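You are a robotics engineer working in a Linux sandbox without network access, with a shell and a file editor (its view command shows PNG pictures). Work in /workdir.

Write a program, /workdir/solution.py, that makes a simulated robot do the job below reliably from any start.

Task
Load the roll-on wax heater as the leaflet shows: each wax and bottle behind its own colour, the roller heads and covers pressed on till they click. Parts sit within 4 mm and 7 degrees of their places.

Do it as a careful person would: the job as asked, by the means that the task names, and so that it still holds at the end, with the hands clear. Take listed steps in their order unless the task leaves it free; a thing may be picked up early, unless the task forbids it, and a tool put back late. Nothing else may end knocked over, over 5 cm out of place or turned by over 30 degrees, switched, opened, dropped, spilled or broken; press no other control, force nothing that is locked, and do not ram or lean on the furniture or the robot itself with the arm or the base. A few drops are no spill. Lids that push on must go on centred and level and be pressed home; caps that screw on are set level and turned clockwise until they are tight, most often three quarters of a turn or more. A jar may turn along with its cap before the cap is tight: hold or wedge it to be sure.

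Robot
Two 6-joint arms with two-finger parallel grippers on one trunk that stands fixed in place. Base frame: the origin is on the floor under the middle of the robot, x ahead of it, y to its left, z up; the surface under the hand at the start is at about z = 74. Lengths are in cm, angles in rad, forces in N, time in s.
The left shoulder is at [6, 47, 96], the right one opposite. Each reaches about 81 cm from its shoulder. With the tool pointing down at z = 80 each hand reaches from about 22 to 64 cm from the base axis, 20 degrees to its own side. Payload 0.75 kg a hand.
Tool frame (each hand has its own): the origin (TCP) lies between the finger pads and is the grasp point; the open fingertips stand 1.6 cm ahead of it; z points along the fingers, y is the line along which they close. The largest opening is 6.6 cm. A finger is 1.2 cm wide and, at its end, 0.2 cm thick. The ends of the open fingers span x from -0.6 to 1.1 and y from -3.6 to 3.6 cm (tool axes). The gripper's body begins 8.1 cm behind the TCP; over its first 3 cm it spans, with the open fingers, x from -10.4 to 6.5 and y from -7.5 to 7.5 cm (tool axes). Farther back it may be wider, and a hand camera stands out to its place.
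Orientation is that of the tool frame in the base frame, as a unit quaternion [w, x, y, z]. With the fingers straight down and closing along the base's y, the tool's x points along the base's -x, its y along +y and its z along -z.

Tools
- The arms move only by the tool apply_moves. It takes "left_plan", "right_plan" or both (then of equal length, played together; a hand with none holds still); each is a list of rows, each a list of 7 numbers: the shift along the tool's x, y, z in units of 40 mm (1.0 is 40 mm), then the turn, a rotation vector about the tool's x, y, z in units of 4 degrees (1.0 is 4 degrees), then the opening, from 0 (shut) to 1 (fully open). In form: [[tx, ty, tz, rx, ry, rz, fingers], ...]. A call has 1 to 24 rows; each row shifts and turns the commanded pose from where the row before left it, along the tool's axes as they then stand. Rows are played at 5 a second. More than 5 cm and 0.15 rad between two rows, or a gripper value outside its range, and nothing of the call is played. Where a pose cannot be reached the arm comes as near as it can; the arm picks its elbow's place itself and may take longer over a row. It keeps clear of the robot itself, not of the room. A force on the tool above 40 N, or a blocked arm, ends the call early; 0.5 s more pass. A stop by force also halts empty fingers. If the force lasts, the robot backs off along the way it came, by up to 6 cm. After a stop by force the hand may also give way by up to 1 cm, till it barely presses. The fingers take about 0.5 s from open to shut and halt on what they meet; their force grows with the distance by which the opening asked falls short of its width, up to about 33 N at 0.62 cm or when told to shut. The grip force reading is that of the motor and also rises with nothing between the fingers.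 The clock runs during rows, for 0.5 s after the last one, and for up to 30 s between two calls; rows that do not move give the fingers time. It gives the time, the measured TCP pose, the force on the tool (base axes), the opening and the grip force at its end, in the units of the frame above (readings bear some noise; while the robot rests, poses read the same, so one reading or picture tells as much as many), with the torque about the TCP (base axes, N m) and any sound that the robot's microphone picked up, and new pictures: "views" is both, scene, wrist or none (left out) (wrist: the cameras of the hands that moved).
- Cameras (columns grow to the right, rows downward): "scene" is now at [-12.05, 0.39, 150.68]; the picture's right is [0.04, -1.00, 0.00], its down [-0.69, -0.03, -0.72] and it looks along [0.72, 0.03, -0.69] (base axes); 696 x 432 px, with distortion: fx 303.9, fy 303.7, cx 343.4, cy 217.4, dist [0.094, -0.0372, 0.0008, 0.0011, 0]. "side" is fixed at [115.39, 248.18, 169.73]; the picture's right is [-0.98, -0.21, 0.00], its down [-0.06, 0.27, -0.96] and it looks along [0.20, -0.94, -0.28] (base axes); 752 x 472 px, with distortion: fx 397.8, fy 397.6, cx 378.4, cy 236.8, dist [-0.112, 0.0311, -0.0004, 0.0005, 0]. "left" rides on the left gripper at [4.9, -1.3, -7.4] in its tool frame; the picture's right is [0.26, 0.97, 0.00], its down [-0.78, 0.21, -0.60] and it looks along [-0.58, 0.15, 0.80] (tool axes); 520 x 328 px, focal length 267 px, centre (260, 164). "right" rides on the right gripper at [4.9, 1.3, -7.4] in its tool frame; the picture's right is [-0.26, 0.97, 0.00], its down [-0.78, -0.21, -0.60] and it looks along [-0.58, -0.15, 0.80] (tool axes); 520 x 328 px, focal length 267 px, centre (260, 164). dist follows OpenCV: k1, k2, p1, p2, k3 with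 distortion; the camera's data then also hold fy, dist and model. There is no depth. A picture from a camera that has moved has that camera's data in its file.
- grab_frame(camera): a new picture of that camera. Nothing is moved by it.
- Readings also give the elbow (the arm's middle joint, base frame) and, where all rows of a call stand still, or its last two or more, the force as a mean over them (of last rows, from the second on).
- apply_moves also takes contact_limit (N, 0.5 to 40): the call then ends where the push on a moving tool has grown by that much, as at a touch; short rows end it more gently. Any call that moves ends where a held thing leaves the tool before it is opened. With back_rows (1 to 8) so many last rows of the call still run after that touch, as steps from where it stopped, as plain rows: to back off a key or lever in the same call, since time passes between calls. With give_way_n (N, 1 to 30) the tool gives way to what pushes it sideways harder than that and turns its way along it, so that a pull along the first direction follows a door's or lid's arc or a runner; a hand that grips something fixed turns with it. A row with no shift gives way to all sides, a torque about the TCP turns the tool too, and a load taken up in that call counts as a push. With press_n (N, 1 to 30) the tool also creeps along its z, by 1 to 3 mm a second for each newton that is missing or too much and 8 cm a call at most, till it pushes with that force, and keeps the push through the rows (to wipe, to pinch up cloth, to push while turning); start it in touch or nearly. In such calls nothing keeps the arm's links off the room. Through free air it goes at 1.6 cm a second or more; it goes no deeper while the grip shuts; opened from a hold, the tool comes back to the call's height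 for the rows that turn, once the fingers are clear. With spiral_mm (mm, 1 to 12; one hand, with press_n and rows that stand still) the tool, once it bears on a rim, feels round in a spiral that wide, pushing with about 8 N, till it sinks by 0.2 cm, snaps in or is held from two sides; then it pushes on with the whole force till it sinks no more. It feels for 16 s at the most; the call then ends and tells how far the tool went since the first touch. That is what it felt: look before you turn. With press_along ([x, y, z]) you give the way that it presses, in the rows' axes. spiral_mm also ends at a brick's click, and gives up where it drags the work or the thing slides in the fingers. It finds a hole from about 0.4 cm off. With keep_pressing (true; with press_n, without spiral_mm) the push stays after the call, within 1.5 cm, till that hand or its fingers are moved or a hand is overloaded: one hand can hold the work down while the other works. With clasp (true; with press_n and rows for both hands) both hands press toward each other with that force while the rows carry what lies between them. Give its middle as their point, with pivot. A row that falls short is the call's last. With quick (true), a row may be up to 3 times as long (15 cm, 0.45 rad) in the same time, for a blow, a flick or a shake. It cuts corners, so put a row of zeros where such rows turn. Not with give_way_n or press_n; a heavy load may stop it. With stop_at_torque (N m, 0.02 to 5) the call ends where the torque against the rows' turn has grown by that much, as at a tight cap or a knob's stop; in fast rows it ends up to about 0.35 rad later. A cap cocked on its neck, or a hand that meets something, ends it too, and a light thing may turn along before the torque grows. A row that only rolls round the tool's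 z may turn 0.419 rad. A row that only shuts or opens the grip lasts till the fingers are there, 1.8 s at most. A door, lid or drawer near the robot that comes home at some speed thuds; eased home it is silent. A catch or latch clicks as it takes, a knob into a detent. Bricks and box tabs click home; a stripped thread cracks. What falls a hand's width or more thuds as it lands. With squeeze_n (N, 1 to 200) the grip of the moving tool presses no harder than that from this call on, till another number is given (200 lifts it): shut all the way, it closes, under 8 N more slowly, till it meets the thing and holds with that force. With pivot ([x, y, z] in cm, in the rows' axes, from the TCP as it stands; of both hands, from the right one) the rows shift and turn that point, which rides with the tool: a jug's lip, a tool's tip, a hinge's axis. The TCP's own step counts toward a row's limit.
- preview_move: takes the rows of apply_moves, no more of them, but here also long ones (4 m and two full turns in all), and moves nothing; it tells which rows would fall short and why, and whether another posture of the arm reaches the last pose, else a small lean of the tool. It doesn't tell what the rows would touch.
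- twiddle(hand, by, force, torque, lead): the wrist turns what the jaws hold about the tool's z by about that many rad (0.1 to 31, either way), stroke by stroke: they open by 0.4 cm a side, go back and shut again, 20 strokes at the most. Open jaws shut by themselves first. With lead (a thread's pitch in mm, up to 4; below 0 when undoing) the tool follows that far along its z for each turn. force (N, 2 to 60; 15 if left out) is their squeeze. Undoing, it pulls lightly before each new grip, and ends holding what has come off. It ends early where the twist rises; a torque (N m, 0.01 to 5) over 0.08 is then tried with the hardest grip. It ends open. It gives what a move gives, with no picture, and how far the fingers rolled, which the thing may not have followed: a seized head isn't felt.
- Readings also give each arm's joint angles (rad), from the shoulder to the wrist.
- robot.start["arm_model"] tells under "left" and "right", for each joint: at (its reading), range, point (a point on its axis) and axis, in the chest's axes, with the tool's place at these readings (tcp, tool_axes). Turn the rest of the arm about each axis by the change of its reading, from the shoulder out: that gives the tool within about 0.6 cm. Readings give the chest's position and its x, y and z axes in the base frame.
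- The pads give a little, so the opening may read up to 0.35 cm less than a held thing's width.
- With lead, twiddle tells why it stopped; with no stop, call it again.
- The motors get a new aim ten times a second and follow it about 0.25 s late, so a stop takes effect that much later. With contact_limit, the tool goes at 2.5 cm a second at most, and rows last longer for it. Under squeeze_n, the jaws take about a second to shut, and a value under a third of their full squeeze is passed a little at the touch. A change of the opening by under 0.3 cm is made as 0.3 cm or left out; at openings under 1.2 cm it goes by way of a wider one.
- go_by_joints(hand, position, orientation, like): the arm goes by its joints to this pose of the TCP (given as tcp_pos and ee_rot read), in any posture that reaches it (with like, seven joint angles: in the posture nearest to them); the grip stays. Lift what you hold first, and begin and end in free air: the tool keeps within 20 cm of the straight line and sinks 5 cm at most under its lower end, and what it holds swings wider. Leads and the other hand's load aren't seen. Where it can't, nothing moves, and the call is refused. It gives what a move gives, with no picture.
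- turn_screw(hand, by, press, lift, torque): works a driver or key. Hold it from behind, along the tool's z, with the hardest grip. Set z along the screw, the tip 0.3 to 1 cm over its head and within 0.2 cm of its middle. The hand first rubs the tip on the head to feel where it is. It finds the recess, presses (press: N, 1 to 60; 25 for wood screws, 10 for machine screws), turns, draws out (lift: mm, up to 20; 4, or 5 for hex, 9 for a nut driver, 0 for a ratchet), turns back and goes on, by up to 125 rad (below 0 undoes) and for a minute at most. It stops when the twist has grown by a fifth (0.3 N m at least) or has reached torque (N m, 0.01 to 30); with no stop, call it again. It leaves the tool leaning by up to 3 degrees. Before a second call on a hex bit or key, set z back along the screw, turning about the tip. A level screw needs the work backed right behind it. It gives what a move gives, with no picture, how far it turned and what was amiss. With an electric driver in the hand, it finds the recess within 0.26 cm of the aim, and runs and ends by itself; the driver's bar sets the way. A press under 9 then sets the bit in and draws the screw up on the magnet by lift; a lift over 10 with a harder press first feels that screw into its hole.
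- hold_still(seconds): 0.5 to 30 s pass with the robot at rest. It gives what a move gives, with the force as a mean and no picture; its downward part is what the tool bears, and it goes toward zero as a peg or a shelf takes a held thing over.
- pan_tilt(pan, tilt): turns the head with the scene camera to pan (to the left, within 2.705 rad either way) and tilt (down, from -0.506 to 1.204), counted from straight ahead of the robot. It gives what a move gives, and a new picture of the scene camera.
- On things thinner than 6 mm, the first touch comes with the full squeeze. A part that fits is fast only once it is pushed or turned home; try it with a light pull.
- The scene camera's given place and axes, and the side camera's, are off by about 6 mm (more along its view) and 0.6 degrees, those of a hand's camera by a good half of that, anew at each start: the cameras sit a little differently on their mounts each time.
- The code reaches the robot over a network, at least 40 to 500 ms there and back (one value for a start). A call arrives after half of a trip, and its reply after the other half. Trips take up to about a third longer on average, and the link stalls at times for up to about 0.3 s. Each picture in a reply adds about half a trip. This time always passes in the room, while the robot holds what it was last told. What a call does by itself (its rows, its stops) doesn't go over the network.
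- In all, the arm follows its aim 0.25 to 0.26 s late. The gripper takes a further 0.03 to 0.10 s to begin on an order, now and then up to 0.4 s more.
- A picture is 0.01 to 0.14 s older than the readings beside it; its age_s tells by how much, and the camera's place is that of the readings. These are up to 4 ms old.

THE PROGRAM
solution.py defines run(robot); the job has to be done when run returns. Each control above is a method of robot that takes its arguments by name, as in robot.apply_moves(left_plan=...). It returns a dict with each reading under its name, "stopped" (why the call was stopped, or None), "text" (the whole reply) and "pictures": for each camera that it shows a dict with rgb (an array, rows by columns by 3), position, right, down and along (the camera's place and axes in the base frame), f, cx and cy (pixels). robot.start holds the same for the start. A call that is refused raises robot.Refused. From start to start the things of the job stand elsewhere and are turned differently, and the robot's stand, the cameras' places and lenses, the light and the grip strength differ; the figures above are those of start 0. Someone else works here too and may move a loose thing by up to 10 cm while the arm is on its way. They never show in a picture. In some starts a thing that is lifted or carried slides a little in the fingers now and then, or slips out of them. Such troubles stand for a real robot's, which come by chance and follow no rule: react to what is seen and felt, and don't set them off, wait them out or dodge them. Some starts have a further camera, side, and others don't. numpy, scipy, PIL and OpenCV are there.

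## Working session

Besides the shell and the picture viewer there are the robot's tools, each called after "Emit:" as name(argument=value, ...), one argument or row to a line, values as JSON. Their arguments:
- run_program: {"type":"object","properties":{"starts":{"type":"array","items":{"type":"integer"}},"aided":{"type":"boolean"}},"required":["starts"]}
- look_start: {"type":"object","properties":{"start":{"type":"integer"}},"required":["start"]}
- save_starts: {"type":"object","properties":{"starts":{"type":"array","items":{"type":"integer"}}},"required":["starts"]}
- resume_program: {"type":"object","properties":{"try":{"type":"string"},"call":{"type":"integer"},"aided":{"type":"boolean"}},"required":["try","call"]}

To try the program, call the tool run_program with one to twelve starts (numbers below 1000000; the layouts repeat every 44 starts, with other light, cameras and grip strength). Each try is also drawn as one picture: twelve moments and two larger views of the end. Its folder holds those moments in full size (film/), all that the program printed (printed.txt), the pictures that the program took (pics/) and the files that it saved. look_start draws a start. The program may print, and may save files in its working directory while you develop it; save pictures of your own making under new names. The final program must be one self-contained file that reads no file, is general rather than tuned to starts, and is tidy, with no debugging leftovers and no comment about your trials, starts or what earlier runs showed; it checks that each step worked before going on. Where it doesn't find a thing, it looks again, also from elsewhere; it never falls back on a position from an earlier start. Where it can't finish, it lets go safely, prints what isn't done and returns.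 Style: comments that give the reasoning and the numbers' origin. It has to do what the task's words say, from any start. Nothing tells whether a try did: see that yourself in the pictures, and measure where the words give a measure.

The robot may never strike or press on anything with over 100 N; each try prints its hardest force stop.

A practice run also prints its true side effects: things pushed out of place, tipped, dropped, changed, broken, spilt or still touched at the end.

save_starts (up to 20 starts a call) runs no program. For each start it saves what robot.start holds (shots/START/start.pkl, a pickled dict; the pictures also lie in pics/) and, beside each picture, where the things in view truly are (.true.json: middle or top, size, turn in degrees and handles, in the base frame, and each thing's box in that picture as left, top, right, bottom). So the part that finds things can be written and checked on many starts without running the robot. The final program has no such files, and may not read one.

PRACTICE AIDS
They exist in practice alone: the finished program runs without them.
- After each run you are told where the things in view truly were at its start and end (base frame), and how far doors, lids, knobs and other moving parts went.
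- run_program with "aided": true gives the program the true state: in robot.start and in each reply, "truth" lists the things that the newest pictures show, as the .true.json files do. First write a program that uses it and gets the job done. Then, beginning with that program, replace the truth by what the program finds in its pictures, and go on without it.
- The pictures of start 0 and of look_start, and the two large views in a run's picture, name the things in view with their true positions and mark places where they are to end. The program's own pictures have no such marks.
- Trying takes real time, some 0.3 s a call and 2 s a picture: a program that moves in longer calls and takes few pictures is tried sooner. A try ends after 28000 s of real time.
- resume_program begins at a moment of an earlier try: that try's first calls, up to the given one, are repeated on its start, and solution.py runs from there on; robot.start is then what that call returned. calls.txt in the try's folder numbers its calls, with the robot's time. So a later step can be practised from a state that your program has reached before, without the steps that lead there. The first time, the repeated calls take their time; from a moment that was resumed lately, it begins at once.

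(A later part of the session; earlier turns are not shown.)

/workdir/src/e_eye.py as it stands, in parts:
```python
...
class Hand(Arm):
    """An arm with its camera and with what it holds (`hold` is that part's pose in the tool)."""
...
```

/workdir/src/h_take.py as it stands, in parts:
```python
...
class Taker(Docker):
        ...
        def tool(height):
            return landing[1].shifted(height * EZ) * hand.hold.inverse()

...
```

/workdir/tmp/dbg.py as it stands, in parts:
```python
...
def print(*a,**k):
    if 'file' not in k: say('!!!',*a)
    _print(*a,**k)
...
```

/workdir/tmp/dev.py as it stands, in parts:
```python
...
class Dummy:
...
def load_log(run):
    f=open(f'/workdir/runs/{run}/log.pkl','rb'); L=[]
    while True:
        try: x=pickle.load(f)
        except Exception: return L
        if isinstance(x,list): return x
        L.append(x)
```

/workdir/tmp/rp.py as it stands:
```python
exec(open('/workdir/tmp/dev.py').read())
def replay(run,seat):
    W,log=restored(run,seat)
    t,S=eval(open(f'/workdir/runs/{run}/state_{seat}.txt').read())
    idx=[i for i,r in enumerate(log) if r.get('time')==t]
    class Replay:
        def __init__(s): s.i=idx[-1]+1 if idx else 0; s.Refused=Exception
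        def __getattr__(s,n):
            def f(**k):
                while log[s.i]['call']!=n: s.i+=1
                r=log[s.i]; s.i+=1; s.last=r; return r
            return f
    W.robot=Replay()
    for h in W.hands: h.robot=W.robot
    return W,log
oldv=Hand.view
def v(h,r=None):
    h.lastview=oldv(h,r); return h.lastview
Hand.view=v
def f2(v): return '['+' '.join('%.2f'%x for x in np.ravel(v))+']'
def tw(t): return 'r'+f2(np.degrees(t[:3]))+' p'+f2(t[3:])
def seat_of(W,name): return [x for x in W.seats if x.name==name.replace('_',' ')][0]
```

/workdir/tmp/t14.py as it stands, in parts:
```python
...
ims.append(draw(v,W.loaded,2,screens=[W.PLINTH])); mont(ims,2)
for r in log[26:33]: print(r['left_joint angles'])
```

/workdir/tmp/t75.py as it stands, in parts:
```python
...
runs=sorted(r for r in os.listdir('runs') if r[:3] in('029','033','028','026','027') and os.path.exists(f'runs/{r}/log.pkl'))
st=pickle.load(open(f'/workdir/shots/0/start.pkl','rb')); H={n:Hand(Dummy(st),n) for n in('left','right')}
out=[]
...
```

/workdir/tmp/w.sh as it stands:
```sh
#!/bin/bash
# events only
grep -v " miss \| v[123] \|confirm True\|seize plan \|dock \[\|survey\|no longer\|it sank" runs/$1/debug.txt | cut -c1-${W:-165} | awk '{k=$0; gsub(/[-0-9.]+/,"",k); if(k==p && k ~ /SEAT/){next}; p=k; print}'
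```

Emit:
run_program(
  starts=[4401,4403,4405,4407,4409,4411,4413,4418],
  aided=true,
)

```text
start 4401: the program ran to its end; ended at 1578 s after 539 calls; force stops 0; side effects: none; picture: runs/042_start4401/film.png
truly, at the start (base frame, cm): wax heater dock middle [49.6, -5.2, 75.7], turned 80.0 degrees; wax hand piece middle [49.7, 32.1, 78.7], turned -96.0 degrees; honey wax cartridge middle [58.0, -44.0, 79.7], turned -85.0 degrees; wax hand piece middle [56.6, 31.9, 78.7], turned -93.0 degrees; rose wax cartridge middle [64.9, -44.0, 79.7], turned -89.0 degrees; wax hand piece middle [63.5, 31.7, 78.7], turned -90.0 degrees; aloe wax cartridge middle [51.1, -44.0, 79.7], turned -93.0 degrees; wax cleanser bottle middle [42.8, 32.6, 79.2], turned -102.0 degrees; wax oil bottle middle [44.2, -44.3, 79.2], turned -80.0 degrees; roller head middle [44.2, -33.3, 75.8], turned -95.0 degrees; heater cover middle [42.5, 21.6, 77.4], turned -88.0 degrees; roller head middle [51.1, -33.3, 75.8], turned -89.0 degrees; heater cover middle [49.4, 21.4, 77.4], turned -93.0 degrees; roller head middle [58.0, -33.3, 75.8], turned -83.0 degrees; heater cover middle [56.3, 21.2, 77.4], turned -98.0 degrees; heater tray middle [52.9, 26.8, 74.6], turned -92.0 degrees
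truly, at the end (base frame, cm): wax heater dock middle [28.1, -0.1, 75.7], turned -90.0 degrees; wax hand piece middle [28.9, 7.9, 79.6], turned -90.0 degrees; honey wax cartridge middle [28.9, 7.9, 81.2], turned -90.0 degrees; wax hand piece middle [28.9, 0.0, 79.6], turned -89.0 degrees; rose wax cartridge middle [28.8, -0.1, 81.2], turned -89.0 degrees; wax hand piece middle [29.0, -8.0, 79.6], turned -89.0 degrees; aloe wax cartridge middle [28.9, -8.1, 81.2], turned -89.0 degrees; wax cleanser bottle middle [28.9, 14.6, 80.2], turned -167.0 degrees; wax oil bottle middle [29.0, -14.7, 80.2], turned 143.0 degrees; roller head middle [28.9, -8.1, 87.1], turned -88.0 degrees; heater cover middle [29.0, -8.0, 86.2], turned -89.0 degrees; roller head middle [28.8, -0.1, 87.2], turned -90.0 degrees; heater cover middle [28.9, 0.0, 86.2], turned -89.0 degrees; roller head middle [28.9, 7.9, 87.1], turned 91.0 degrees; heater cover middle [28.9, 7.9, 86.2], turned -89.0 degrees; wax tray middle [54.5, -38.5, 74.6], turned -90.0 degrees
rose cover: a part is no longer where it was
purple bottle: the held part is not to be seen
not done: [] rss MB 399

start 4403: the program ran to its end; ended at 1259 s after 487 calls; force stops 0; side effects: none; picture: runs/042_start4403/film.png
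truly, at the start (base frame, cm): wax heater dock middle [48.7, -1.7, 75.7], turned 113.0 degrees; wax hand piece middle [48.7, 36.3, 78.7], turned -91.0 degrees; honey wax cartridge middle [58.0, -39.0, 79.7], turned -85.0 degrees; wax hand piece middle [55.6, 36.6, 78.7], turned -88.0 degrees; rose wax cartridge middle [64.9, -39.0, 79.7], turned -89.0 degrees; wax hand piece middle [62.5, 37.0, 78.7], turned -85.0 degrees; aloe wax cartridge middle [51.1, -39.0, 79.7], turned -93.0 degrees; wax cleanser bottle middle [41.8, 36.2, 79.2], turned -97.0 degrees; wax oil bottle middle [44.2, -39.3, 79.2], turned -80.0 degrees; roller head middle [44.2, -28.3, 75.8], turned -95.0 degrees; heater cover middle [42.4, 25.2, 77.4], turned -83.0 degrees; roller head middle [51.1, -28.3, 75.8], turned -89.0 degrees; heater cover middle [49.3, 25.6, 77.4], turned -88.0 degrees; roller head middle [58.0, -28.3, 75.8], turned -83.0 degrees; heater cover middle [56.2, 26.0, 77.4], turned -93.0 degrees; wax tray middle [54.5, -33.5, 74.6], turned -90.0 degrees
truly, at the end (base frame, cm): wax heater dock middle [28.0, -0.8, 75.7], turned -92.0 degrees; wax hand piece middle [29.0, 7.2, 79.6], turned -92.0 degrees; honey wax cartridge middle [29.0, 7.1, 81.2], turned 88.0 degrees; wax hand piece middle [28.8, -0.9, 79.6], turned -91.0 degrees; rose wax cartridge middle [28.8, -1.0, 81.2], turned -91.0 degrees; wax hand piece middle [28.5, -8.9, 79.6], turned -91.0 degrees; aloe wax cartridge middle [28.5, -8.9, 81.2], turned -91.0 degrees; wax cleanser bottle middle [29.2, 13.8, 80.2], turned 17.0 degrees; wax oil bottle middle [28.4, -15.5, 80.2], turned 174.0 degrees; roller head middle [28.6, -8.9, 87.2], turned -91.0 degrees; heater cover middle [28.5, -8.9, 86.2], turned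 -91.0 degrees; roller head middle [28.8, -1.0, 87.1], turned -92.0 degrees; heater cover middle [28.8, -0.9, 86.2], turned -91.0 degrees; roller head middle [29.0, 7.2, 87.2], turned -92.0 degrees; heater cover middle [29.0, 7.2, 86.2], turned -92.0 degrees; heater tray middle [52.4, 31.3, 74.6], turned -87.0 degrees
sliding the dock: the right arm: stopped in row 24 (right hand): the held thing left the tool
not done: [] rss MB 444

start 4405: the program ran to its end; ended at 1455 s after 529 calls; force stops 0; side effects: none; picture: runs/042_start4405/film.png
truly, at the start (base frame, cm): wax heater dock middle [53.7, -0.2, 75.7], turned -141.0 degrees; wax hand piece middle [55.2, 37.0, 78.7], turned -93.0 degrees; honey wax cartridge middle [61.8, -39.0, 79.7], turned -87.0 degrees; wax hand piece middle [62.1, 37.1, 78.7], turned -90.0 degrees; rose wax cartridge middle [68.7, -39.3, 79.7], turned -91.0 degrees; wax hand piece middle [69.0, 37.2, 78.7], turned -87.0 degrees; aloe wax cartridge middle [54.9, -38.8, 79.7], turned -95.0 degrees; wax cleanser bottle middle [48.3, 37.3, 79.2], turned -99.0 degrees; wax oil bottle middle [48.0, -38.9, 79.2], turned -82.0 degrees; roller head middle [48.4, -27.9, 75.8], turned -97.0 degrees; heater cover middle [48.4, 26.3, 77.4], turned -85.0 degrees; roller head middle [55.3, -28.1, 75.8], turned -91.0 degrees; heater cover middle [55.3, 26.3, 77.4], turned -90.0 degrees; roller head middle [62.2, -28.4, 75.8], turned -85.0 degrees; heater cover middle [62.2, 26.4, 77.4], turned -95.0 degrees; wax tray middle [58.5, -33.4, 74.6], turned -92.0 degrees
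truly, at the end (base frame, cm): wax heater dock middle [27.8, -1.1, 75.7], turned -90.0 degrees; wax hand piece middle [28.5, 6.8, 79.6], turned 91.0 degrees; honey wax cartridge middle [28.6, 6.8, 81.2], turned -90.0 degrees; wax hand piece middle [28.6, -1.2, 79.6], turned 90.0 degrees; rose wax cartridge middle [28.7, -1.2, 81.2], turned 90.0 degrees; wax hand piece middle [28.6, -9.2, 79.6], turned -90.0 degrees; aloe wax cartridge middle [28.5, -9.2, 81.2], turned -90.0 degrees; wax cleanser bottle middle [28.4, 13.5, 80.2], turned -6.0 degrees; wax oil bottle middle [28.6, -15.8, 80.2], turned 177.0 degrees; roller head middle [28.5, -9.2, 87.1], turned -90.0 degrees; heater cover middle [28.6, -9.2, 86.2], turned -90.0 degrees; roller head middle [28.7, -1.2, 87.2], turned -90.0 degrees; heater cover middle [28.6, -1.2, 86.2], turned -90.0 degrees; roller head middle [28.6, 6.8, 87.1], turned -91.0 degrees; heater cover middle [28.5, 6.8, 86.2], turned -89.0 degrees
not done: [] rss MB 432

start 4407: the program ran to its end; ended at 1368 s after 511 calls; force stops 0; side effects: none; picture: runs/042_start4407/film.png
truly, at the start (base frame, cm): wax heater dock middle [51.1, 8.6, 75.7], turned -165.0 degrees; wax hand piece middle [49.2, 41.2, 78.7], turned -91.0 degrees; honey wax cartridge middle [58.0, -34.0, 79.7], turned -85.0 degrees; wax hand piece middle [56.1, 41.6, 78.7], turned -88.0 degrees; rose wax cartridge middle [64.9, -34.0, 79.7], turned -89.0 degrees; wax hand piece middle [63.0, 42.0, 78.7], turned -85.0 degrees; aloe wax cartridge middle [51.1, -34.0, 79.7], turned -93.0 degrees; wax cleanser bottle middle [42.3, 41.1, 79.2], turned -97.0 degrees; wax oil bottle middle [44.2, -34.3, 79.2], turned -80.0 degrees; roller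 head middle [44.2, -23.3, 75.8], turned -95.0 degrees; heater cover middle [42.9, 30.2, 77.4], turned -83.0 degrees; roller head middle [51.1, -23.3, 75.8], turned -89.0 degrees; heater cover middle [49.8, 30.5, 77.4], turned -88.0 degrees; roller head middle [58.0, -23.3, 75.8], turned -83.0 degrees; heater cover middle [56.7, 30.9, 77.4], turned -93.0 degrees; heater tray middle [52.9, 36.2, 74.6], turned -87.0 degrees
truly, at the end (base frame, cm): wax heater dock middle [27.5, 0.5, 75.7], turned -90.0 degrees; wax hand piece middle [28.3, 8.5, 79.6], turned 91.0 degrees; honey wax cartridge middle [28.3, 8.5, 81.2], turned 91.0 degrees; wax hand piece middle [28.3, 0.5, 79.6], turned -90.0 degrees; rose wax cartridge middle [28.4, 0.5, 81.2], turned -90.0 degrees; wax hand piece middle [28.3, -7.4, 79.6], turned -89.0 degrees; aloe wax cartridge middle [28.3, -7.5, 81.2], turned -90.0 degrees; wax cleanser bottle middle [28.2, 15.2, 80.2], turned -179.0 degrees; wax oil bottle middle [28.4, -14.0, 80.2], turned -174.0 degrees; roller head middle [28.3, -7.5, 87.1], turned -90.0 degrees; heater cover middle [28.3, -7.4, 86.2], turned -89.0 degrees; roller head middle [28.4, 0.6, 87.1], turned -90.0 degrees; heater cover middle [28.3, 0.5, 86.2], turned -90.0 degrees; roller head middle [28.3, 8.5, 87.2], turned -88.0 degrees; heater cover middle [28.3, 8.5, 86.2], turned -89.0 degrees; heater tray middle [52.7, 36.5, 74.6], turned -88.0 degrees
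not done: [] rss MB 411

start 4409: the program ran to its end; ended at 1300 s after 510 calls; force stops 0; side effects: none; picture: runs/042_start4409/film.png
truly, at the start (base frame, cm): wax heater dock middle [50.2, 3.1, 75.7], turned 155.0 degrees; wax hand piece middle [51.1, 41.7, 78.7], turned -94.0 degrees; honey wax cartridge middle [58.0, -34.0, 79.7], turned -85.0 degrees; wax hand piece middle [58.0, 41.7, 78.7], turned -91.0 degrees; rose wax cartridge middle [64.9, -34.0, 79.7], turned -89.0 degrees; wax hand piece middle [64.9, 41.7, 78.7], turned -88.0 degrees; aloe wax cartridge middle [51.1, -34.0, 79.7], turned -93.0 degrees; wax cleanser bottle middle [44.2, 42.0, 79.2], turned -100.0 degrees; wax oil bottle middle [44.2, -34.3, 79.2], turned -80.0 degrees; roller head middle [44.2, -23.3, 75.8], turned -95.0 degrees; heater cover middle [44.2, 31.0, 77.4], turned -86.0 degrees; roller head middle [51.1, -23.3, 75.8], turned -89.0 degrees; heater cover middle [51.1, 31.0, 77.4], turned -91.0 degrees; roller head middle [58.0, -23.3, 75.8], turned -83.0 degrees; heater cover middle [58.0, 31.0, 77.4], turned -96.0 degrees; heater tray middle [54.5, 36.5, 74.6], turned -90.0 degrees
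truly, at the end (base frame, cm): wax heater dock middle [27.6, 0.5, 75.7], turned -90.0 degrees; wax hand piece middle [28.4, 8.6, 79.6], turned -89.0 degrees; honey wax cartridge middle [28.4, 8.5, 81.2], turned 91.0 degrees; wax hand piece middle [28.4, 0.6, 79.6], turned 91.0 degrees; rose wax cartridge middle [28.3, 0.5, 81.2], turned -89.0 degrees; wax hand piece middle [28.4, -7.5, 79.6], turned -89.0 degrees; aloe wax cartridge middle [28.4, -7.5, 81.2], turned -89.0 degrees; wax cleanser bottle middle [28.4, 15.2, 80.2], turned 174.0 degrees; wax oil bottle middle [28.4, -14.1, 80.2], turned -169.0 degrees; roller head middle [28.4, -7.5, 87.1], turned -89.0 degrees; heater cover middle [28.4, -7.5, 86.2], turned -88.0 degrees; roller head middle [28.3, 0.5, 87.1], turned -89.0 degrees; heater cover middle [28.4, 0.6, 86.2], turned -89.0 degrees; roller head middle [28.4, 8.5, 87.1], turned -90.0 degrees; heater cover middle [28.4, 8.6, 86.2], turned -88.0 degrees; heater tray middle [54.5, 36.5, 74.6], turned -90.0 degrees
honey roller head: the part has left the fingers (opening 1.1 cm)
not done: [] rss MB 363

start 4411: the program ran to its end; ended at 1505 s after 533 calls; force stops 0; side effects: none; picture: runs/042_start4411/film.png
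truly, at the start (base frame, cm): wax heater dock middle [56.2, 6.8, 75.7], turned -30.0 degrees; wax hand piece middle [56.1, 46.7, 78.7], turned -94.0 degrees; honey wax cartridge middle [63.0, -29.0, 79.7], turned -85.0 degrees; wax hand piece middle [63.0, 46.7, 78.7], turned -91.0 degrees; rose wax cartridge middle [69.9, -29.0, 79.7], turned -89.0 degrees; wax hand piece middle [69.9, 46.7, 78.7], turned -88.0 degrees; aloe wax cartridge middle [56.1, -29.0, 79.7], turned -93.0 degrees; wax cleanser bottle middle [49.2, 47.0, 79.2], turned -100.0 degrees; wax oil bottle middle [49.2, -29.3, 79.2], turned -80.0 degrees; roller head middle [49.2, -18.3, 75.8], turned -95.0 degrees; heater cover middle [49.2, 36.0, 77.4], turned -86.0 degrees; roller head middle [56.1, -18.3, 75.8], turned -89.0 degrees; heater cover middle [56.1, 36.0, 77.4], turned -91.0 degrees; roller head middle [63.0, -18.3, 75.8], turned -83.0 degrees; heater cover middle [63.0, 36.0, 77.4], turned -96.0 degrees; wax tray middle [59.5, -23.5, 74.6], turned -90.0 degrees
truly, at the end (base frame, cm): wax heater dock middle [27.6, -0.2, 75.7], turned -90.0 degrees; wax hand piece middle [28.3, 7.8, 79.6], turned 90.0 degrees; honey wax cartridge middle [28.4, 7.8, 81.2], turned -90.0 degrees; wax hand piece middle [28.3, -0.2, 79.6], turned -90.0 degrees; rose wax cartridge middle [28.3, -0.2, 81.2], turned -90.0 degrees; wax hand piece middle [28.4, -8.3, 79.6], turned -90.0 degrees; aloe wax cartridge middle [28.3, -8.3, 81.2], turned -91.0 degrees; wax cleanser bottle middle [28.2, 14.4, 80.2], turned 171.0 degrees; wax oil bottle middle [28.4, -14.9, 80.2], turned 162.0 degrees; roller head middle [28.3, -8.3, 87.1], turned -91.0 degrees; heater cover middle [28.4, -8.3, 86.2], turned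 -90.0 degrees; roller head middle [28.3, -0.2, 87.1], turned 90.0 degrees; heater cover middle [28.3, -0.2, 86.2], turned -90.0 degrees; roller head middle [28.4, 7.8, 87.1], turned -91.0 degrees; heater cover middle [28.3, 7.8, 86.2], turned 90.0 degrees
sliding the dock: the fingers missed the dock's socket
not done: [] rss MB 420

start 4413: the program ran to its end; ended at 1416 s after 511 calls; force stops 0; side effects: none; picture: runs/042_start4413/film.png
truly, at the start (base frame, cm): wax heater dock middle [53.7, -0.2, 75.7], turned -105.0 degrees; wax hand piece middle [56.1, 36.7, 78.7], turned -94.0 degrees; honey wax cartridge middle [63.0, -39.0, 79.7], turned -85.0 degrees; wax hand piece middle [63.0, 36.7, 78.7], turned -91.0 degrees; rose wax cartridge middle [69.9, -39.0, 79.7], turned -89.0 degrees; wax hand piece middle [69.9, 36.7, 78.7], turned -88.0 degrees; aloe wax cartridge middle [56.1, -39.0, 79.7], turned -93.0 degrees; wax cleanser bottle middle [49.2, 37.0, 79.2], turned -100.0 degrees; wax oil bottle middle [49.2, -39.3, 79.2], turned -80.0 degrees; roller head middle [49.2, -28.3, 75.8], turned -95.0 degrees; heater cover middle [49.2, 26.0, 77.4], turned -86.0 degrees; roller head middle [56.1, -28.3, 75.8], turned -89.0 degrees; heater cover middle [56.1, 26.0, 77.4], turned -91.0 degrees; roller head middle [63.0, -28.3, 75.8], turned -83.0 degrees; heater cover middle [63.0, 26.0, 77.4], turned -96.0 degrees
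truly, at the end (base frame, cm): wax heater dock middle [27.4, -0.1, 75.7], turned -90.0 degrees; wax hand piece middle [28.3, 7.9, 79.6], turned 90.0 degrees; honey wax cartridge middle [28.4, 7.9, 81.2], turned 90.0 degrees; wax hand piece middle [28.2, -0.1, 79.6], turned 89.0 degrees; rose wax cartridge middle [28.2, 0.0, 81.2], turned -91.0 degrees; wax hand piece middle [28.1, -8.1, 79.6], turned -90.0 degrees; aloe wax cartridge middle [28.1, -8.1, 81.2], turned -91.0 degrees; wax cleanser bottle middle [28.2, 14.5, 80.2], turned -20.0 degrees; wax oil bottle middle [28.1, -14.7, 80.2], turned -171.0 degrees; roller head middle [28.1, -8.1, 87.1], turned -91.0 degrees; heater cover middle [28.1, -8.1, 86.2], turned -91.0 degrees; roller head middle [28.2, 0.0, 87.1], turned -91.0 degrees; heater cover middle [28.2, -0.1, 86.2], turned -91.0 degrees; roller head middle [28.4, 7.9, 87.1], turned -90.0 degrees; heater cover middle [28.3, 7.9, 86.2], turned 89.0 degrees
sliding the dock: the right arm: stopped in row 14 (right hand): the held thing left the tool
not done: [] rss MB 412

start 4418: the program ran to its end; ended at 1632 s after 596 calls; force stops 2, the hardest at 40 N; side effects: none; picture: runs/042_start4418/film.png
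truly, at the start (base frame, cm): wax heater dock middle [54.0, 0.9, 75.7], turned 143.0 degrees; wax hand piece middle [56.1, 41.7, 78.7], turned -94.0 degrees; honey wax cartridge middle [63.4, -33.6, 79.7], turned -83.0 degrees; wax hand piece middle [63.0, 41.7, 78.7], turned -91.0 degrees; rose wax cartridge middle [70.3, -33.4, 79.7], turned -87.0 degrees; wax hand piece middle [69.9, 41.7, 78.7], turned -88.0 degrees; aloe wax cartridge middle [56.5, -33.8, 79.7], turned -91.0 degrees; wax cleanser bottle middle [49.2, 42.0, 79.2], turned -100.0 degrees; wax oil bottle middle [49.6, -34.4, 79.2], turned -78.0 degrees; roller head middle [49.3, -23.4, 75.8], turned -93.0 degrees; heater cover middle [49.2, 31.0, 77.4], turned -86.0 degrees; roller head middle [56.2, -23.1, 75.8], turned -87.0 degrees; heater cover middle [56.1, 31.0, 77.4], turned -91.0 degrees; roller head middle [63.1, -22.9, 75.8], turned -81.0 degrees; heater cover middle [63.0, 31.0, 77.4], turned -96.0 degrees; heater tray middle [59.5, 36.5, 74.6], turned -90.0 degrees
truly, at the end (base frame, cm): wax heater dock middle [28.0, 1.0, 75.7], turned -91.0 degrees; wax hand piece middle [28.9, 9.0, 79.6], turned -91.0 degrees; honey wax cartridge middle [28.9, 8.9, 81.2], turned 90.0 degrees; wax hand piece middle [28.8, 1.0, 79.6], turned 90.0 degrees; rose wax cartridge middle [28.8, 1.0, 81.2], turned -90.0 degrees; wax hand piece middle [28.7, -7.0, 79.6], turned -91.0 degrees; aloe wax cartridge middle [28.7, -7.1, 81.2], turned -91.0 degrees; wax cleanser bottle middle [29.0, 15.7, 80.2], turned -1.0 degrees; wax oil bottle middle [28.6, -13.6, 80.2], turned 152.0 degrees; roller head middle [28.7, -7.1, 87.1], turned -90.0 degrees; heater cover middle [28.7, -7.0, 86.2], turned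 -91.0 degrees; roller head middle [28.7, 1.0, 87.2], turned -90.0 degrees; heater cover middle [28.8, 1.0, 86.2], turned -91.0 degrees; roller head middle [28.8, 9.0, 87.2], turned -89.0 degrees; heater cover middle [28.9, 9.0, 86.2], turned 90.0 degrees
sliding the dock: the left arm: out of reach
sliding the dock: the fingers missed the dock's socket
sliding the dock: the left arm: stopped in row 1 (left hand): the force on the tool passed its limit at 40 N (the readings are from after the stop)
dock: the left arm: stopped in row 4 (left hand): the force on the tool passed its limit at 40 N (the readings are from after the stop)
dock: the left arm: stopped in row 4 (left hand): the arm was blocked (hand on something outside)
honey cartridge: the part has left the fingers (opening 1.4 cm)
honey cartridge: a pose is beyond the right arm's reach
honey cartridge: a pose is beyond the right arm's reach
honey cartridge: a pose is beyond the right arm's reach
honey cartridge: a pose is beyond the right arm's reach
not done: [] rss MB 584
```

```bash
cd /workdir; grep -v " miss " runs/042_start4418/debug.txt | cut -c1-230 | head -42; sed -n 1,5p runs/042_start4418/calls.txt
```

```text
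#3 dock [53.48 0.84 74.00] 142.5 [([54.0, 0.9, 75.7], 143.0)]
#23 survey [('[56.38 -33.68]', 0.86), ('[49.82 -34.33]', 0.86), ('[62.97 -33.45]', 0.85), ('[63.32 41.69]', 0.83), ('[49.05 42.26]', 0.83), ('[55.93 41.65]', 0.83), ('[48.96 -22.92]', 0.8), ('[69.67 41.55]', 0.8), ('[70.22 -33.38]
  #31 TROUBLE the left arm: out of reach 
!!! sliding the dock: the left arm: out of reach
#33 dock [44.20 5.17 74.00] 145.7 [([44.7, 5.3, 75.7], 146.0)]
!!! sliding the dock: the fingers missed the dock's socket
#42 dock [44.28 5.36 74.00] 145.5 [([44.7, 5.4, 75.7], 146.0)]
  #48 TROUBLE the left arm: stopped in row 1 (left hand): the force on the tool passed its limit at 40 N (the readings are from after the stop) 
!!! sliding the dock: the left arm: stopped in row 1 (left hand): the force on the tool passed its limit at 40 N (the readings are from after the stop)
  #49 TROUBLE the left arm: stopped in row 4 (left hand): the force on the tool passed its limit at 40 N (the readings are from after the stop) 
!!! dock: the left arm: stopped in row 4 (left hand): the force on the tool passed its limit at 40 N (the readings are from after the stop)
  #51 TROUBLE the left arm: stopped in row 4 (left hand): the arm was blocked (hand on something outside) 
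!!! dock: the left arm: stopped in row 4 (left hand): the arm was blocked (hand on something outside)
#54 dock [40.79 9.05 74.00] 144.6 [([41.2, 9.2, 75.7], 145.0)]
#67 dock [27.73 1.07 74.00] -91.2 [([28.0, 1.1, 75.7], -91.0)]
#68 SEAT honey hand piece t 244.0 cpu 90
  #68 seize plan left [55.93 41.65 78.70] lean 0 tool tilt 0 w 3.8/5.6 true [56.1, 41.7, 78.7] tilt 0 yaw -94.0
  #69 confirm True r[0.00 0.02 -0.76] p[0.24 -0.06 0.08] err [0.05 -0.01 0.05] [0.43 1.07 2.26]
  #70 confirm True r[-0.02 0.02 -0.23] p[-0.07 0.06 0.03] err [-0.00 -0.00 0.10] [0.51 0.72 2.64]
  #71 confirm True r[0.02 0.00 -0.04] p[0.01 -0.02 0.01] err [0.00 -0.02 0.07] [0.49 0.78 2.60]
   #80 v2 mid [-8.67 0.76 9.66] foot [-8.71 0.78 5.41] yaw 0.2 lean 0.6 sup 0.80/138 true mid [-8.62 0.85 9.70] yaw 0 tilt 1 | chg r[-0.68 -0.77 0.33] p[0.25 0.01 0.30]
   #86 v1 mid [-8.04 0.64 8.21] foot [-8.04 0.63 3.96] yaw -0.6 lean 0.1 sup 0.79/76 true mid [-7.91 0.66 8.20] yaw -1 tilt 1 | chg r[0.00 -0.01 -0.25] p[-0.07 0.09 -0.02]
   #95 v2 mid [-8.09 0.70 5.67] foot [-8.06 0.69 1.42] yaw 0.1 lean 0.5 sup 0.76/171 true mid [-8.01 0.76 5.60] yaw 0 tilt 0 | chg r[-0.29 0.07 0.12] p[-0.05 0.01 0.01]
#95 SEAT rose hand piece t 310.8 cpu 98
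  #95 seize plan left [63.02 41.58 78.79] lean 0 tool tilt 6 w 3.8/5.6 true [63.0, 41.7, 78.7] tilt 0 yaw -91.0
  #97 confirm True r[0.02 -0.00 0.36] p[-0.05 0.14 0.00] err [-0.03 -0.01 0.05] [-0.42 -0.61 1.99]
  #98 confirm True r[-0.02 -0.00 0.02] p[0.02 0.07 -0.05] err [-0.00 0.01 0.00] [-0.38 -0.90 2.10]
  #99 confirm True r[-0.03 -0.01 -0.08] p[0.00 -0.02 -0.02] err [-0.00 0.00 0.07] [-0.02 -0.74 2.10]
   #109 v2 mid [-0.66 0.48 15.63] foot [-0.81 0.17 11.39] yaw -0.3 lean 4.7 sup 0.80/132 true mid [-0.61 0.59 15.60] yaw 0 tilt 5 | chg r[1.05 3.69 -0.02] p[-0.36 0.28 0.42]
   #115 v1 mid [0.11 0.84 8.27] foot [0.15 0.80 4.02] yaw -0.2 lean 0.7 sup 0.81/75 true mid [0.18 0.90 8.30] yaw 0 tilt 1 | chg r[-0.38 0.41 -0.10] p[0.07 -0.04 0.09]
   #124 v2 mid [-0.02 0.71 5.66] foot [0.02 0.71 1.41] yaw -0.2 lean 0.5 sup 0.78/169 true mid [0.09 0.80 5.60] yaw 0 tilt 0 | chg r[-0.48 0.03 -0.12] p[0.00 -0.08 0.06]
#124 SEAT aloe hand piece t 386.4 cpu 107
  #124 seize plan left [69.96 41.81 78.68] lean 0 tool tilt 20 w 3.8/5.6 true [69.9, 41.7, 78.7] tilt 0 yaw -88.0
  #125 confirm True r[-0.01 0.01 -0.75] p[-0.06 -0.07 0.02] err [0.00 -0.00 -0.12] [0.43 0.79 3.00]
  #126 confirm True r[0.00 0.01 0.16] p[0.05 0.01 0.02] err [-0.00 -0.01 -0.11] [0.27 0.58 2.99]
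  #127 confirm True r[-0.00 0.00 0.40] p[0.01 0.02 0.02] err [0.00 -0.00 -0.11] [0.14 0.71 2.69]
   #137 v2 mid [7.65 0.38 15.33] foot [7.51 0.56 11.09] yaw -0.9 lean 3.0 sup 0.81/150 true mid [7.79 0.64 15.20] yaw -1 tilt 3 | chg r[0.33 -2.73 -0.93] p[0.13 -0.02 0.47]
   #143 v1 mid [7.88 0.93 8.10] foot [7.91 0.91 3.85] yaw 0.6 lean 0.5 sup 0.79/77 true mid [7.98 1.04 8.10] yaw 1 tilt 1 | chg r[-0.44 0.34 0.09] p[0.10 -0.04 0.08]
   #153 v2 mid [8.02 0.68 5.67] foot [8.08 0.70 1.42] yaw 0.1 lean 0.8 sup 0.75/176 true mid [8.09 0.74 5.60] yaw 0 tilt 0 | chg r[-0.75 0.03 0.26] p[-0.03 -0.11 0.05]
#153 SEAT aloe cartridge t 460.0 cpu 115
  #153 seize plan right [56.39 -33.68 79.72] lean 0 tool tilt 0 w 2.4/4.2 true [56.5, -33.8, 79.7] tilt 0 yaw -91.0
  #154 confirm True r[0.02 -0.10 0.27] p[-0.02 -0.01 0.02] err [-0.06 -0.01 -0.15] [-1.52 4.00 -0.45]
1 3.8 s apply_moves
2 7.4 s apply_moves
3 8.4 s pan_tilt
4 17.5 s apply_moves
5 21.1 s apply_moves
```

```bash
cd /workdir; for s in 4401 4409 4411 4418; do echo == $s; tmp/w.sh 042_start$s | grep -v "SEAT" | head -24; done; cat tmp/t62.py
```

```text
== 4401
  #364 confirm False [('[49.26 21.55 77.16]', True)]
  #367-369 inspect [51.52 29.65 77.05] lean 0 sc 0.82 -> [51.78 29.60 76.92] lean 1 sup 0.82 true [51.8, 29.7, 77.4] tilt 0 yaw -92.0
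!!! purple bottle: the held part is not to be seen
  #501 TROUBLE the right arm: stopped in row 6 (right hand): the force on the tool changed by as much as was asked 
  #503 set down [42.00 -18.89 78.72] lean 0
  #504-506 inspect [41.38 -18.83 78.95] lean 1 sc 0.69 -> [42.16 -19.26 78.78] lean 0 sup 0.80 true [42.2, -18.9, 78.8] tilt 0 yaw -88.0
== 4409
!!! honey roller head: the part has left the fingers (opening 1.1 cm)
  #304 TROUBLE the right arm: stopped in row 6 (right hand): the force on the tool changed by as much as was asked 
  #306 set down [42.00 -9.16 75.40] lean 0
  #307-309 inspect [42.08 -8.82 75.60] lean 0 sc 0.62 -> [41.68 -8.64 75.28] lean 0 sup 0.75 true [41.6, -8.7, 75.4] tilt 0 yaw 180.0
== 4411
!!! sliding the dock: the fingers missed the dock's socket
  #38 seize plan_move left [56.71 46.69 78.66] lean 0 tool tilt 6 w 3.8/5.6 true [56.1, 46.7, 78.7] tilt 0 yaw -94.0
  #47 TROUBLE the left arm: stopped in row 6 (left hand): the force on the tool changed by as much as was asked 
  #49 set down [42.00 21.70 78.25] lean 0
  #51-53 inspect [41.80 21.20 78.41] lean 180 sc 0.69 -> [42.16 21.22 78.43] lean 1 sup 0.76 true [42.4, 21.6, 78.2] tilt 0 yaw 178.0
== 4418
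  #31 TROUBLE the left arm: out of reach 
!!! sliding the dock: the left arm: out of reach
!!! sliding the dock: the fingers missed the dock's socket
  #48 TROUBLE the left arm: stopped in row 1 (left hand): the force on the tool passed its limit at 40 N (the readings are from after the stop) 
!!! sliding the dock: the left arm: stopped in row 1 (left hand): the force on the tool passed its limit at 40 N (the readings are from after the stop)
  #49 TROUBLE the left arm: stopped in row 4 (left hand): the force on the tool passed its limit at 40 N (the readings are from after the stop) 
!!! dock: the left arm: stopped in row 4 (left hand): the force on the tool passed its limit at 40 N (the readings are from after the stop)
  #51 TROUBLE the left arm: stopped in row 4 (left hand): the arm was blocked (hand on something outside) 
!!! dock: the left arm: stopped in row 4 (left hand): the arm was blocked (hand on something outside)
!!! honey cartridge: the part has left the fingers (opening 1.4 cm)
  #206 TROUBLE the right arm: stopped in row 6 (right hand): the force on the tool changed by as much as was asked 
  #208 set down [42.00 -8.91 79.30] lean 0
  #209-211 inspect [42.57 -9.56 79.49] lean 1 sc 0.84 -> [42.55 -9.89 79.47] lean 1 sup 0.83 true [42.8, -9.9, 79.3] tilt 0 yaw -180.0
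!!! honey cartridge: a pose is beyond the right arm's reach
!!! honey cartridge: a pose is beyond the right arm's reach
!!! honey cartridge: a pose is beyond the right arm's reach
!!! honey cartridge: a pose is beyond the right arm's reach
exec(open('/workdir/tmp/rp.py').read())
run=sys.argv[1]; log=load_log(run)
for i in range(int(sys.argv[2]),int(sys.argv[3])):
    r=log[i]
    if 'time' not in r: continue
    h='left' if 'left_plan' in r['args'] else 'right'
    p=tool(r,h); t=[ (x['centre'],x['yaw'],x['tilt']) for x in r.get('truth') or [] if sys.argv[4] in x['name'] and np.linalg.norm(np.array(x['centre'])-p.p)<15]
    print(i+1,h,f2(p.p),'z',f2(p.R[:,2]),'y',f2(p.R[:,1]),'F',r[h+'_force'],r[h+'_opening'],(r['stopped'] or '')[:70],list(r['pictures']),t)
```

```bash
cd /workdir; cat > tmp/t94.py <<'E'
exec(open('/workdir/tmp/rp.py').read())
run=sys.argv[1]; log=load_log(run)
st=pickle.load(open('/workdir/shots/0/start.pkl','rb')); H={n:Hand(Dummy(st),n) for n in ('left','right')}
for i in range(int(sys.argv[2]),int(sys.argv[3])):
    r=log[i]
    if 'time' not in r or r['call']!='apply_moves': print(i+1,r['call']); continue
    h='left' if 'left_plan' in r['args'] else 'right'
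    p=tool(r,h); rows=np.array(r['args'][h+'_plan'])
    print(i+1,h[0],len(rows),f2(p.p),'z',f2(p.R[:,2]),'q',np.round(np.degrees(np.delete(r[h+'_joint angles'],2))).astype(int),'F',r[h+'_force'],r[h+'_opening'],(r['stopped'] or '')[:50],list(r['pictures']),'| '+r['text'][:150].split('time:')[0].replace('\n',' ') if 'reach' in r['text'] else '')
E
python3 tmp/t94.py 042_start4418 23 58
```

```text
24 l 19 [45.99 5.77 87.39] z [-0.00 -0.03 -1.00] q [45 51 44  1 84 10] F [-5.0, 4.2, -0.4] 6.6  ['left'] 
25 l 3 [46.94 5.33 81.52] z [0.15 -0.12 -0.98] q [46 48 62 -1 59 11] F [5.0, -5.0, -1.5] 6.6  ['left'] 
26 l 6 [47.09 5.18 80.14] z [0.17 -0.13 -0.98] q [46 49 63 -2 55 12] F [0.3, 0.7, 1.1] 6.6  [] 
27 l 4 [46.99 5.15 77.44] z [0.16 -0.13 -0.98] q [46 52 63 -2 53 12] F [-4.6, 3.6, 1.3] 6.6  [] 
28 l 3 [47.02 5.14 77.46] z [0.16 -0.13 -0.98] q [46 52 63 -2 53 12] F [-2.2, 1.3, 5.5] 4.92  [] 
29 l 15 [36.76 8.86 77.72] z [0.16 -0.11 -0.98] q [52 36 94 -5 40 24] F [8.1, -5.0, -9.8] 4.95  [] 
30 l 5 [36.76 8.86 77.71] z [0.16 -0.11 -0.98] q [52 36 94 -5 39 24] F [-3.6, 6.9, 9.2] 4.95  [] 
31 l 3 [36.76 8.84 77.71] z [0.16 -0.11 -0.98] q [52 36 94 -6 39 24] F [-0.2, 0.9, 0.7] 6.6  [] | 
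32 l 19 [23.03 51.10 99.42] z [0.01 -0.04 -1.00] q [-16 -35 134   2  81 -15] F [1.0, 0.2, -1.1] 6.6  [] 
33 pan_tilt
34 l 19 [42.75 3.65 87.24] z [-0.00 -0.01 -1.00] q [50 50 46  1 83 17] F [-4.9, 5.1, 0.0] 6.6  ['left'] 
35 l 3 [42.90 3.48 81.77] z [-0.00 -0.01 -1.00] q [50 54 50  1 76 17] F [0.5, -1.8, 1.5] 6.6  ['left'] 
36 l 5 [43.13 3.64 79.70] z [-0.00 -0.01 -1.00] q [49 56 50  1 74 17] F [-1.2, 1.4, 1.4] 6.6  [] 
37 l 4 [43.29 3.66 79.02] z [-0.00 -0.01 -1.00] q [49 57 50  1 73 17] F [-11.8, 11.4, 20.9] 6.6  [] 
38 l 3 [42.64 2.99 77.69] z [-0.01 -0.02 -1.00] q [50 58 50  1 72 17] F [-1.6, -3.2, 6.6] 0.48  [] 
39 l 3 [42.86 3.16 77.59] z [-0.01 -0.01 -1.00] q [50 58 50  1 72 16] F [-4.7, 1.1, 3.7] 6.54  [] 
40 l 4 [42.77 3.10 83.90] z [-0.02 -0.00 -1.00] q [50 54 45  1 81 16] F [1.5, -1.6, -1.5] 6.57  [] 
41 l 20 [23.24 51.21 99.45] z [0.02 -0.04 -1.00] q [-16 -34 133   3  81 -15] F [1.0, 0.1, -0.6] 6.57  [] 
42 pan_tilt
43 l 19 [42.88 3.99 87.34] z [-0.01 -0.01 -1.00] q [49 50 47  1 83 17] F [-4.5, 5.4, 0.0] 6.57  ['left'] 
44 l 3 [43.11 3.69 81.62] z [-0.01 -0.01 -1.00] q [49 54 49  1 76 17] F [-0.1, 0.5, 0.8] 6.57  ['left'] 
45 l 5 [43.13 3.69 79.58] z [-0.01 -0.01 -1.00] q [49 56 50  1 74 17] F [0.1, -0.4, 1.3] 6.57  [] 
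46 l 4 [43.50 3.82 79.04] z [-0.00 -0.02 -1.00] q [49 56 50  1 73 17] F [-7.9, 5.8, 20.6] 6.6  [] 
47 l 3 [44.11 4.55 77.43] z [-0.01 -0.01 -1.00] q [48 58 50  1 72 15] F [-3.2, 3.9, 1.1] 0.0  [] 
48 l 3 [44.22 4.69 77.42] z [-0.01 -0.01 -1.00] q [48 58 51  1 72 15] F [-2.3, 2.4, 2.1] 2.34 stopped in row 1 (left hand): the force on the too [] 
49 l 24 [43.17 5.88 78.46] z [-0.05 0.04 -1.00] q [48 56 52  0 76 14] F [-0.2, -0.9, -0.8] 2.82 stopped in row 4 (left hand): the force on the too [] 
50 l 5 [42.57 6.60 79.18] z [-0.09 0.08 -0.99] q [48 56 51  1 80 14] F [1.3, -2.6, -16.6] 3.42  [] 
51 l 24 [41.09 8.37 78.78] z [-0.16 0.16 -0.97] q [48 56 53  1 84 14] F [-8.4, 9.1, 8.6] 3.54 stopped in row 4 (left hand): the arm was blocked  [] 
52 l 4 [41.37 8.10 81.86] z [-0.14 0.13 -0.98] q [47 53 52  1 86 14] F [0.1, -1.3, -4.0] 6.6  [] 
53 l 19 [23.89 51.81 98.19] z [0.04 -0.07 -1.00] q [-20 -33 135   5  77 -19] F [1.0, -0.4, -2.3] 6.6  [] 
54 pan_tilt
55 l 18 [40.19 8.86 86.94] z [-0.00 0.01 -1.00] q [48 37 71  0 72 15] F [-3.3, 3.9, 0.0] 6.6  ['left'] 
56 l 3 [40.42 8.88 81.36] z [-0.02 0.01 -1.00] q [48 42 73  1 66 14] F [0.9, -1.1, 1.5] 6.6  ['left'] 
57 l 6 [40.53 9.00 79.43] z [-0.01 0.01 -1.00] q [48 44 74  0 63 15] F [0.6, 0.3, 2.1] 6.6  [] 
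58 l 4 [40.57 8.73 77.39] z [-0.01 -0.00 -1.00] q [48 46 74  1 60 14] F [-1.2, 1.1, 1.7] 6.6  [] 
```

```bash
cd /workdir; grep -v " miss " runs/042_start4418/debug.txt | awk '/SEAT honey cartridge/{f=1} /SEAT rose cartridge/{f=0} f' | cut -c1-200
```

```text
#186 SEAT honey cartridge t 531.0 cpu 123
  #186 seize plan right [63.37 -33.52 79.76] lean 0 tool tilt 25 w 2.4/4.2 true [63.4, -33.6, 79.7] tilt 0 yaw -83.0
  #187 confirm True r[-0.01 0.07 0.90] p[0.34 -0.38 0.04] err [0.02 0.00 -0.70] [-3.07 3.80 0.31]
  #188 confirm True r[-0.05 0.19 0.92] p[-0.08 0.09 0.04] err [0.01 -0.02 -0.58] [-2.61 3.54 -0.30]
  #189 confirm True r[-0.01 -0.03 -1.41] p[-0.04 -0.01 0.04] err [0.00 0.03 -0.52] [-3.18 3.37 -0.34]
!!! honey cartridge: the part has left the fingers (opening 1.4 cm)
  #206 TROUBLE the right arm: stopped in row 6 (right hand): the force on the tool changed by as much as was asked 
  #208 set down [42.00 -8.91 79.30] lean 0
  #209-211 inspect [42.57 -9.56 79.49] lean 1 sc 0.84 -> [42.55 -9.89 79.47] lean 1 sup 0.83 true [42.8, -9.9, 79.3] tilt 0 yaw -180.0
  #211 seize plan right [42.55 -9.89 79.47] lean 1 tool tilt 25 w 2.4/4.2 true [42.8, -9.9, 79.3] tilt 0 yaw -180.0
  #212 confirm True r[0.01 0.00 -0.98] p[-0.38 0.05 -0.03] err [0.00 -0.00 0.09] [3.57 -1.32 -1.07]
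  #213 confirm True r[0.01 -0.00 2.86] p[0.64 0.39 0.02] err [0.00 -0.00 -0.15] [5.51 -1.45 0.11]
  #214 confirm True r[0.02 0.01 -4.69] p[-0.50 -0.40 -0.03] err [-0.01 0.00 0.04] [4.15 -1.63 0.27]
  #215 confirm True r[0.01 -0.00 3.97] p[0.40 0.40 0.02] err [-0.00 0.00 -0.13] [5.30 -1.85 1.22]
!!! honey cartridge: a pose is beyond the right arm's reach
#218 dock [27.79 1.11 74.00] -91.5 [([28.0, 1.1, 75.7], -91.0)]
  #219 seize plan right [42.70 -9.46 79.45] lean 1 tool tilt 25 w 2.4/4.2 true [42.7, -9.9, 79.3] tilt 0 yaw -179.0
  #221 confirm True r[0.02 0.01 -1.84] p[-0.60 -0.36 -0.03] err [-0.00 -0.01 0.10] [3.90 -1.68 -0.69]
  #222 confirm True r[-0.01 -0.00 2.57] p[0.51 0.97 0.03] err [0.00 -0.00 -0.19] [3.36 -1.73 -0.71]
!!! honey cartridge: a pose is beyond the right arm's reach
#225 dock [27.79 1.11 74.00] -91.5 [([28.0, 1.1, 75.7], -91.0)]
  #226 seize plan right [42.61 -8.86 79.45] lean 1 tool tilt 28 w 2.4/4.2 true [42.7, -9.9, 79.3] tilt 0 yaw -179.0
  #228 confirm True r[0.03 0.01 -2.61] p[-0.66 -0.95 -0.07] err [-0.01 -0.00 0.28] [4.44 -2.62 -0.35]
  #229 confirm True r[0.01 -0.00 2.62] p[0.71 0.36 0.03] err [-0.00 -0.00 -0.18] [5.81 -2.20 0.62]
  #231 confirm True r[0.03 -0.00 -4.26] p[-0.32 -0.55 -0.07] err [-0.00 -0.00 0.32] [5.06 -2.02 0.46]
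  #232 confirm True r[-0.00 -0.00 0.35] p[0.39 0.63 0.04] err [-0.00 -0.00 -0.24] [4.87 -2.04 0.40]
!!! honey cartridge: a pose is beyond the right arm's reach
#235 dock [27.79 1.11 74.00] -91.5 [([28.0, 1.1, 75.7], -91.0)]
  #236 seize plan right [42.74 -9.37 79.38] lean 0 tool tilt 28 w 2.4/4.2 true [42.7, -10.1, 79.3] tilt 0 yaw 177.0
  #238 confirm True r[-0.00 0.01 -2.96] p[-0.35 -0.72 0.03] err [-0.01 -0.01 -0.20] [3.63 -2.02 -0.88]
  #239 confirm True r[0.00 -0.00 3.30] p[0.30 0.79 0.03] err [-0.00 -0.00 -0.18] [4.37 -2.29 -0.18]
!!! honey cartridge: a pose is beyond the right arm's reach
#242 dock [27.79 1.11 74.00] -91.5 [([28.0, 1.1, 75.7], -91.0)]
  #243 seize plan right [42.69 -9.31 79.44] lean 0 tool tilt 27 w 2.4/4.2 true [42.7, -10.1, 79.3] tilt 0 yaw 177.0
  #245 confirm True r[-0.01 -0.02 -1.58] p[0.00 -0.37 0.06] err [-0.00 -0.01 -0.35] [-5.16 -0.35 1.08]
  #246 confirm True r[-0.00 -0.00 0.38] p[-0.04 0.04 0.04] err [0.00 -0.00 -0.25] [-5.21 0.43 1.12]
  #247 confirm True r[-0.00 -0.00 0.36] p[-0.08 0.06 0.02] err [0.00 0.00 -0.10] [-4.75 -0.09 0.97]
   #257 v2 mid [-7.28 1.43 15.16] foot [-7.26 1.56 9.86] yaw -1.3 lean 1.4 sup 0.74/189 true mid [-7.33 1.57 15.20] yaw -1 tilt 1 | chg r[1.68 -2.67 -1.46] p[0.74 -0.02 -0.54]
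   #263 v1 mid [-7.98 0.85 15.15] foot [-7.93 0.81 9.85] yaw -0.0 lean 0.7 sup 0.77/96 true mid [-7.92 0.96 15.20] yaw 0 tilt 1 | chg r[-0.29 0.40 0.18] p[0.01 -0.00 -0.03]
   #285 v2 mid [-7.88 0.69 7.11] foot [-7.88 0.76 1.81] yaw 0.8 lean 0.7 sup 0.70/69 true mid [-7.81 0.76 7.20] yaw 1 tilt 0 | chg r[-0.13 -0.24 0.33] p[-0.28 0.09 -0.10]
```

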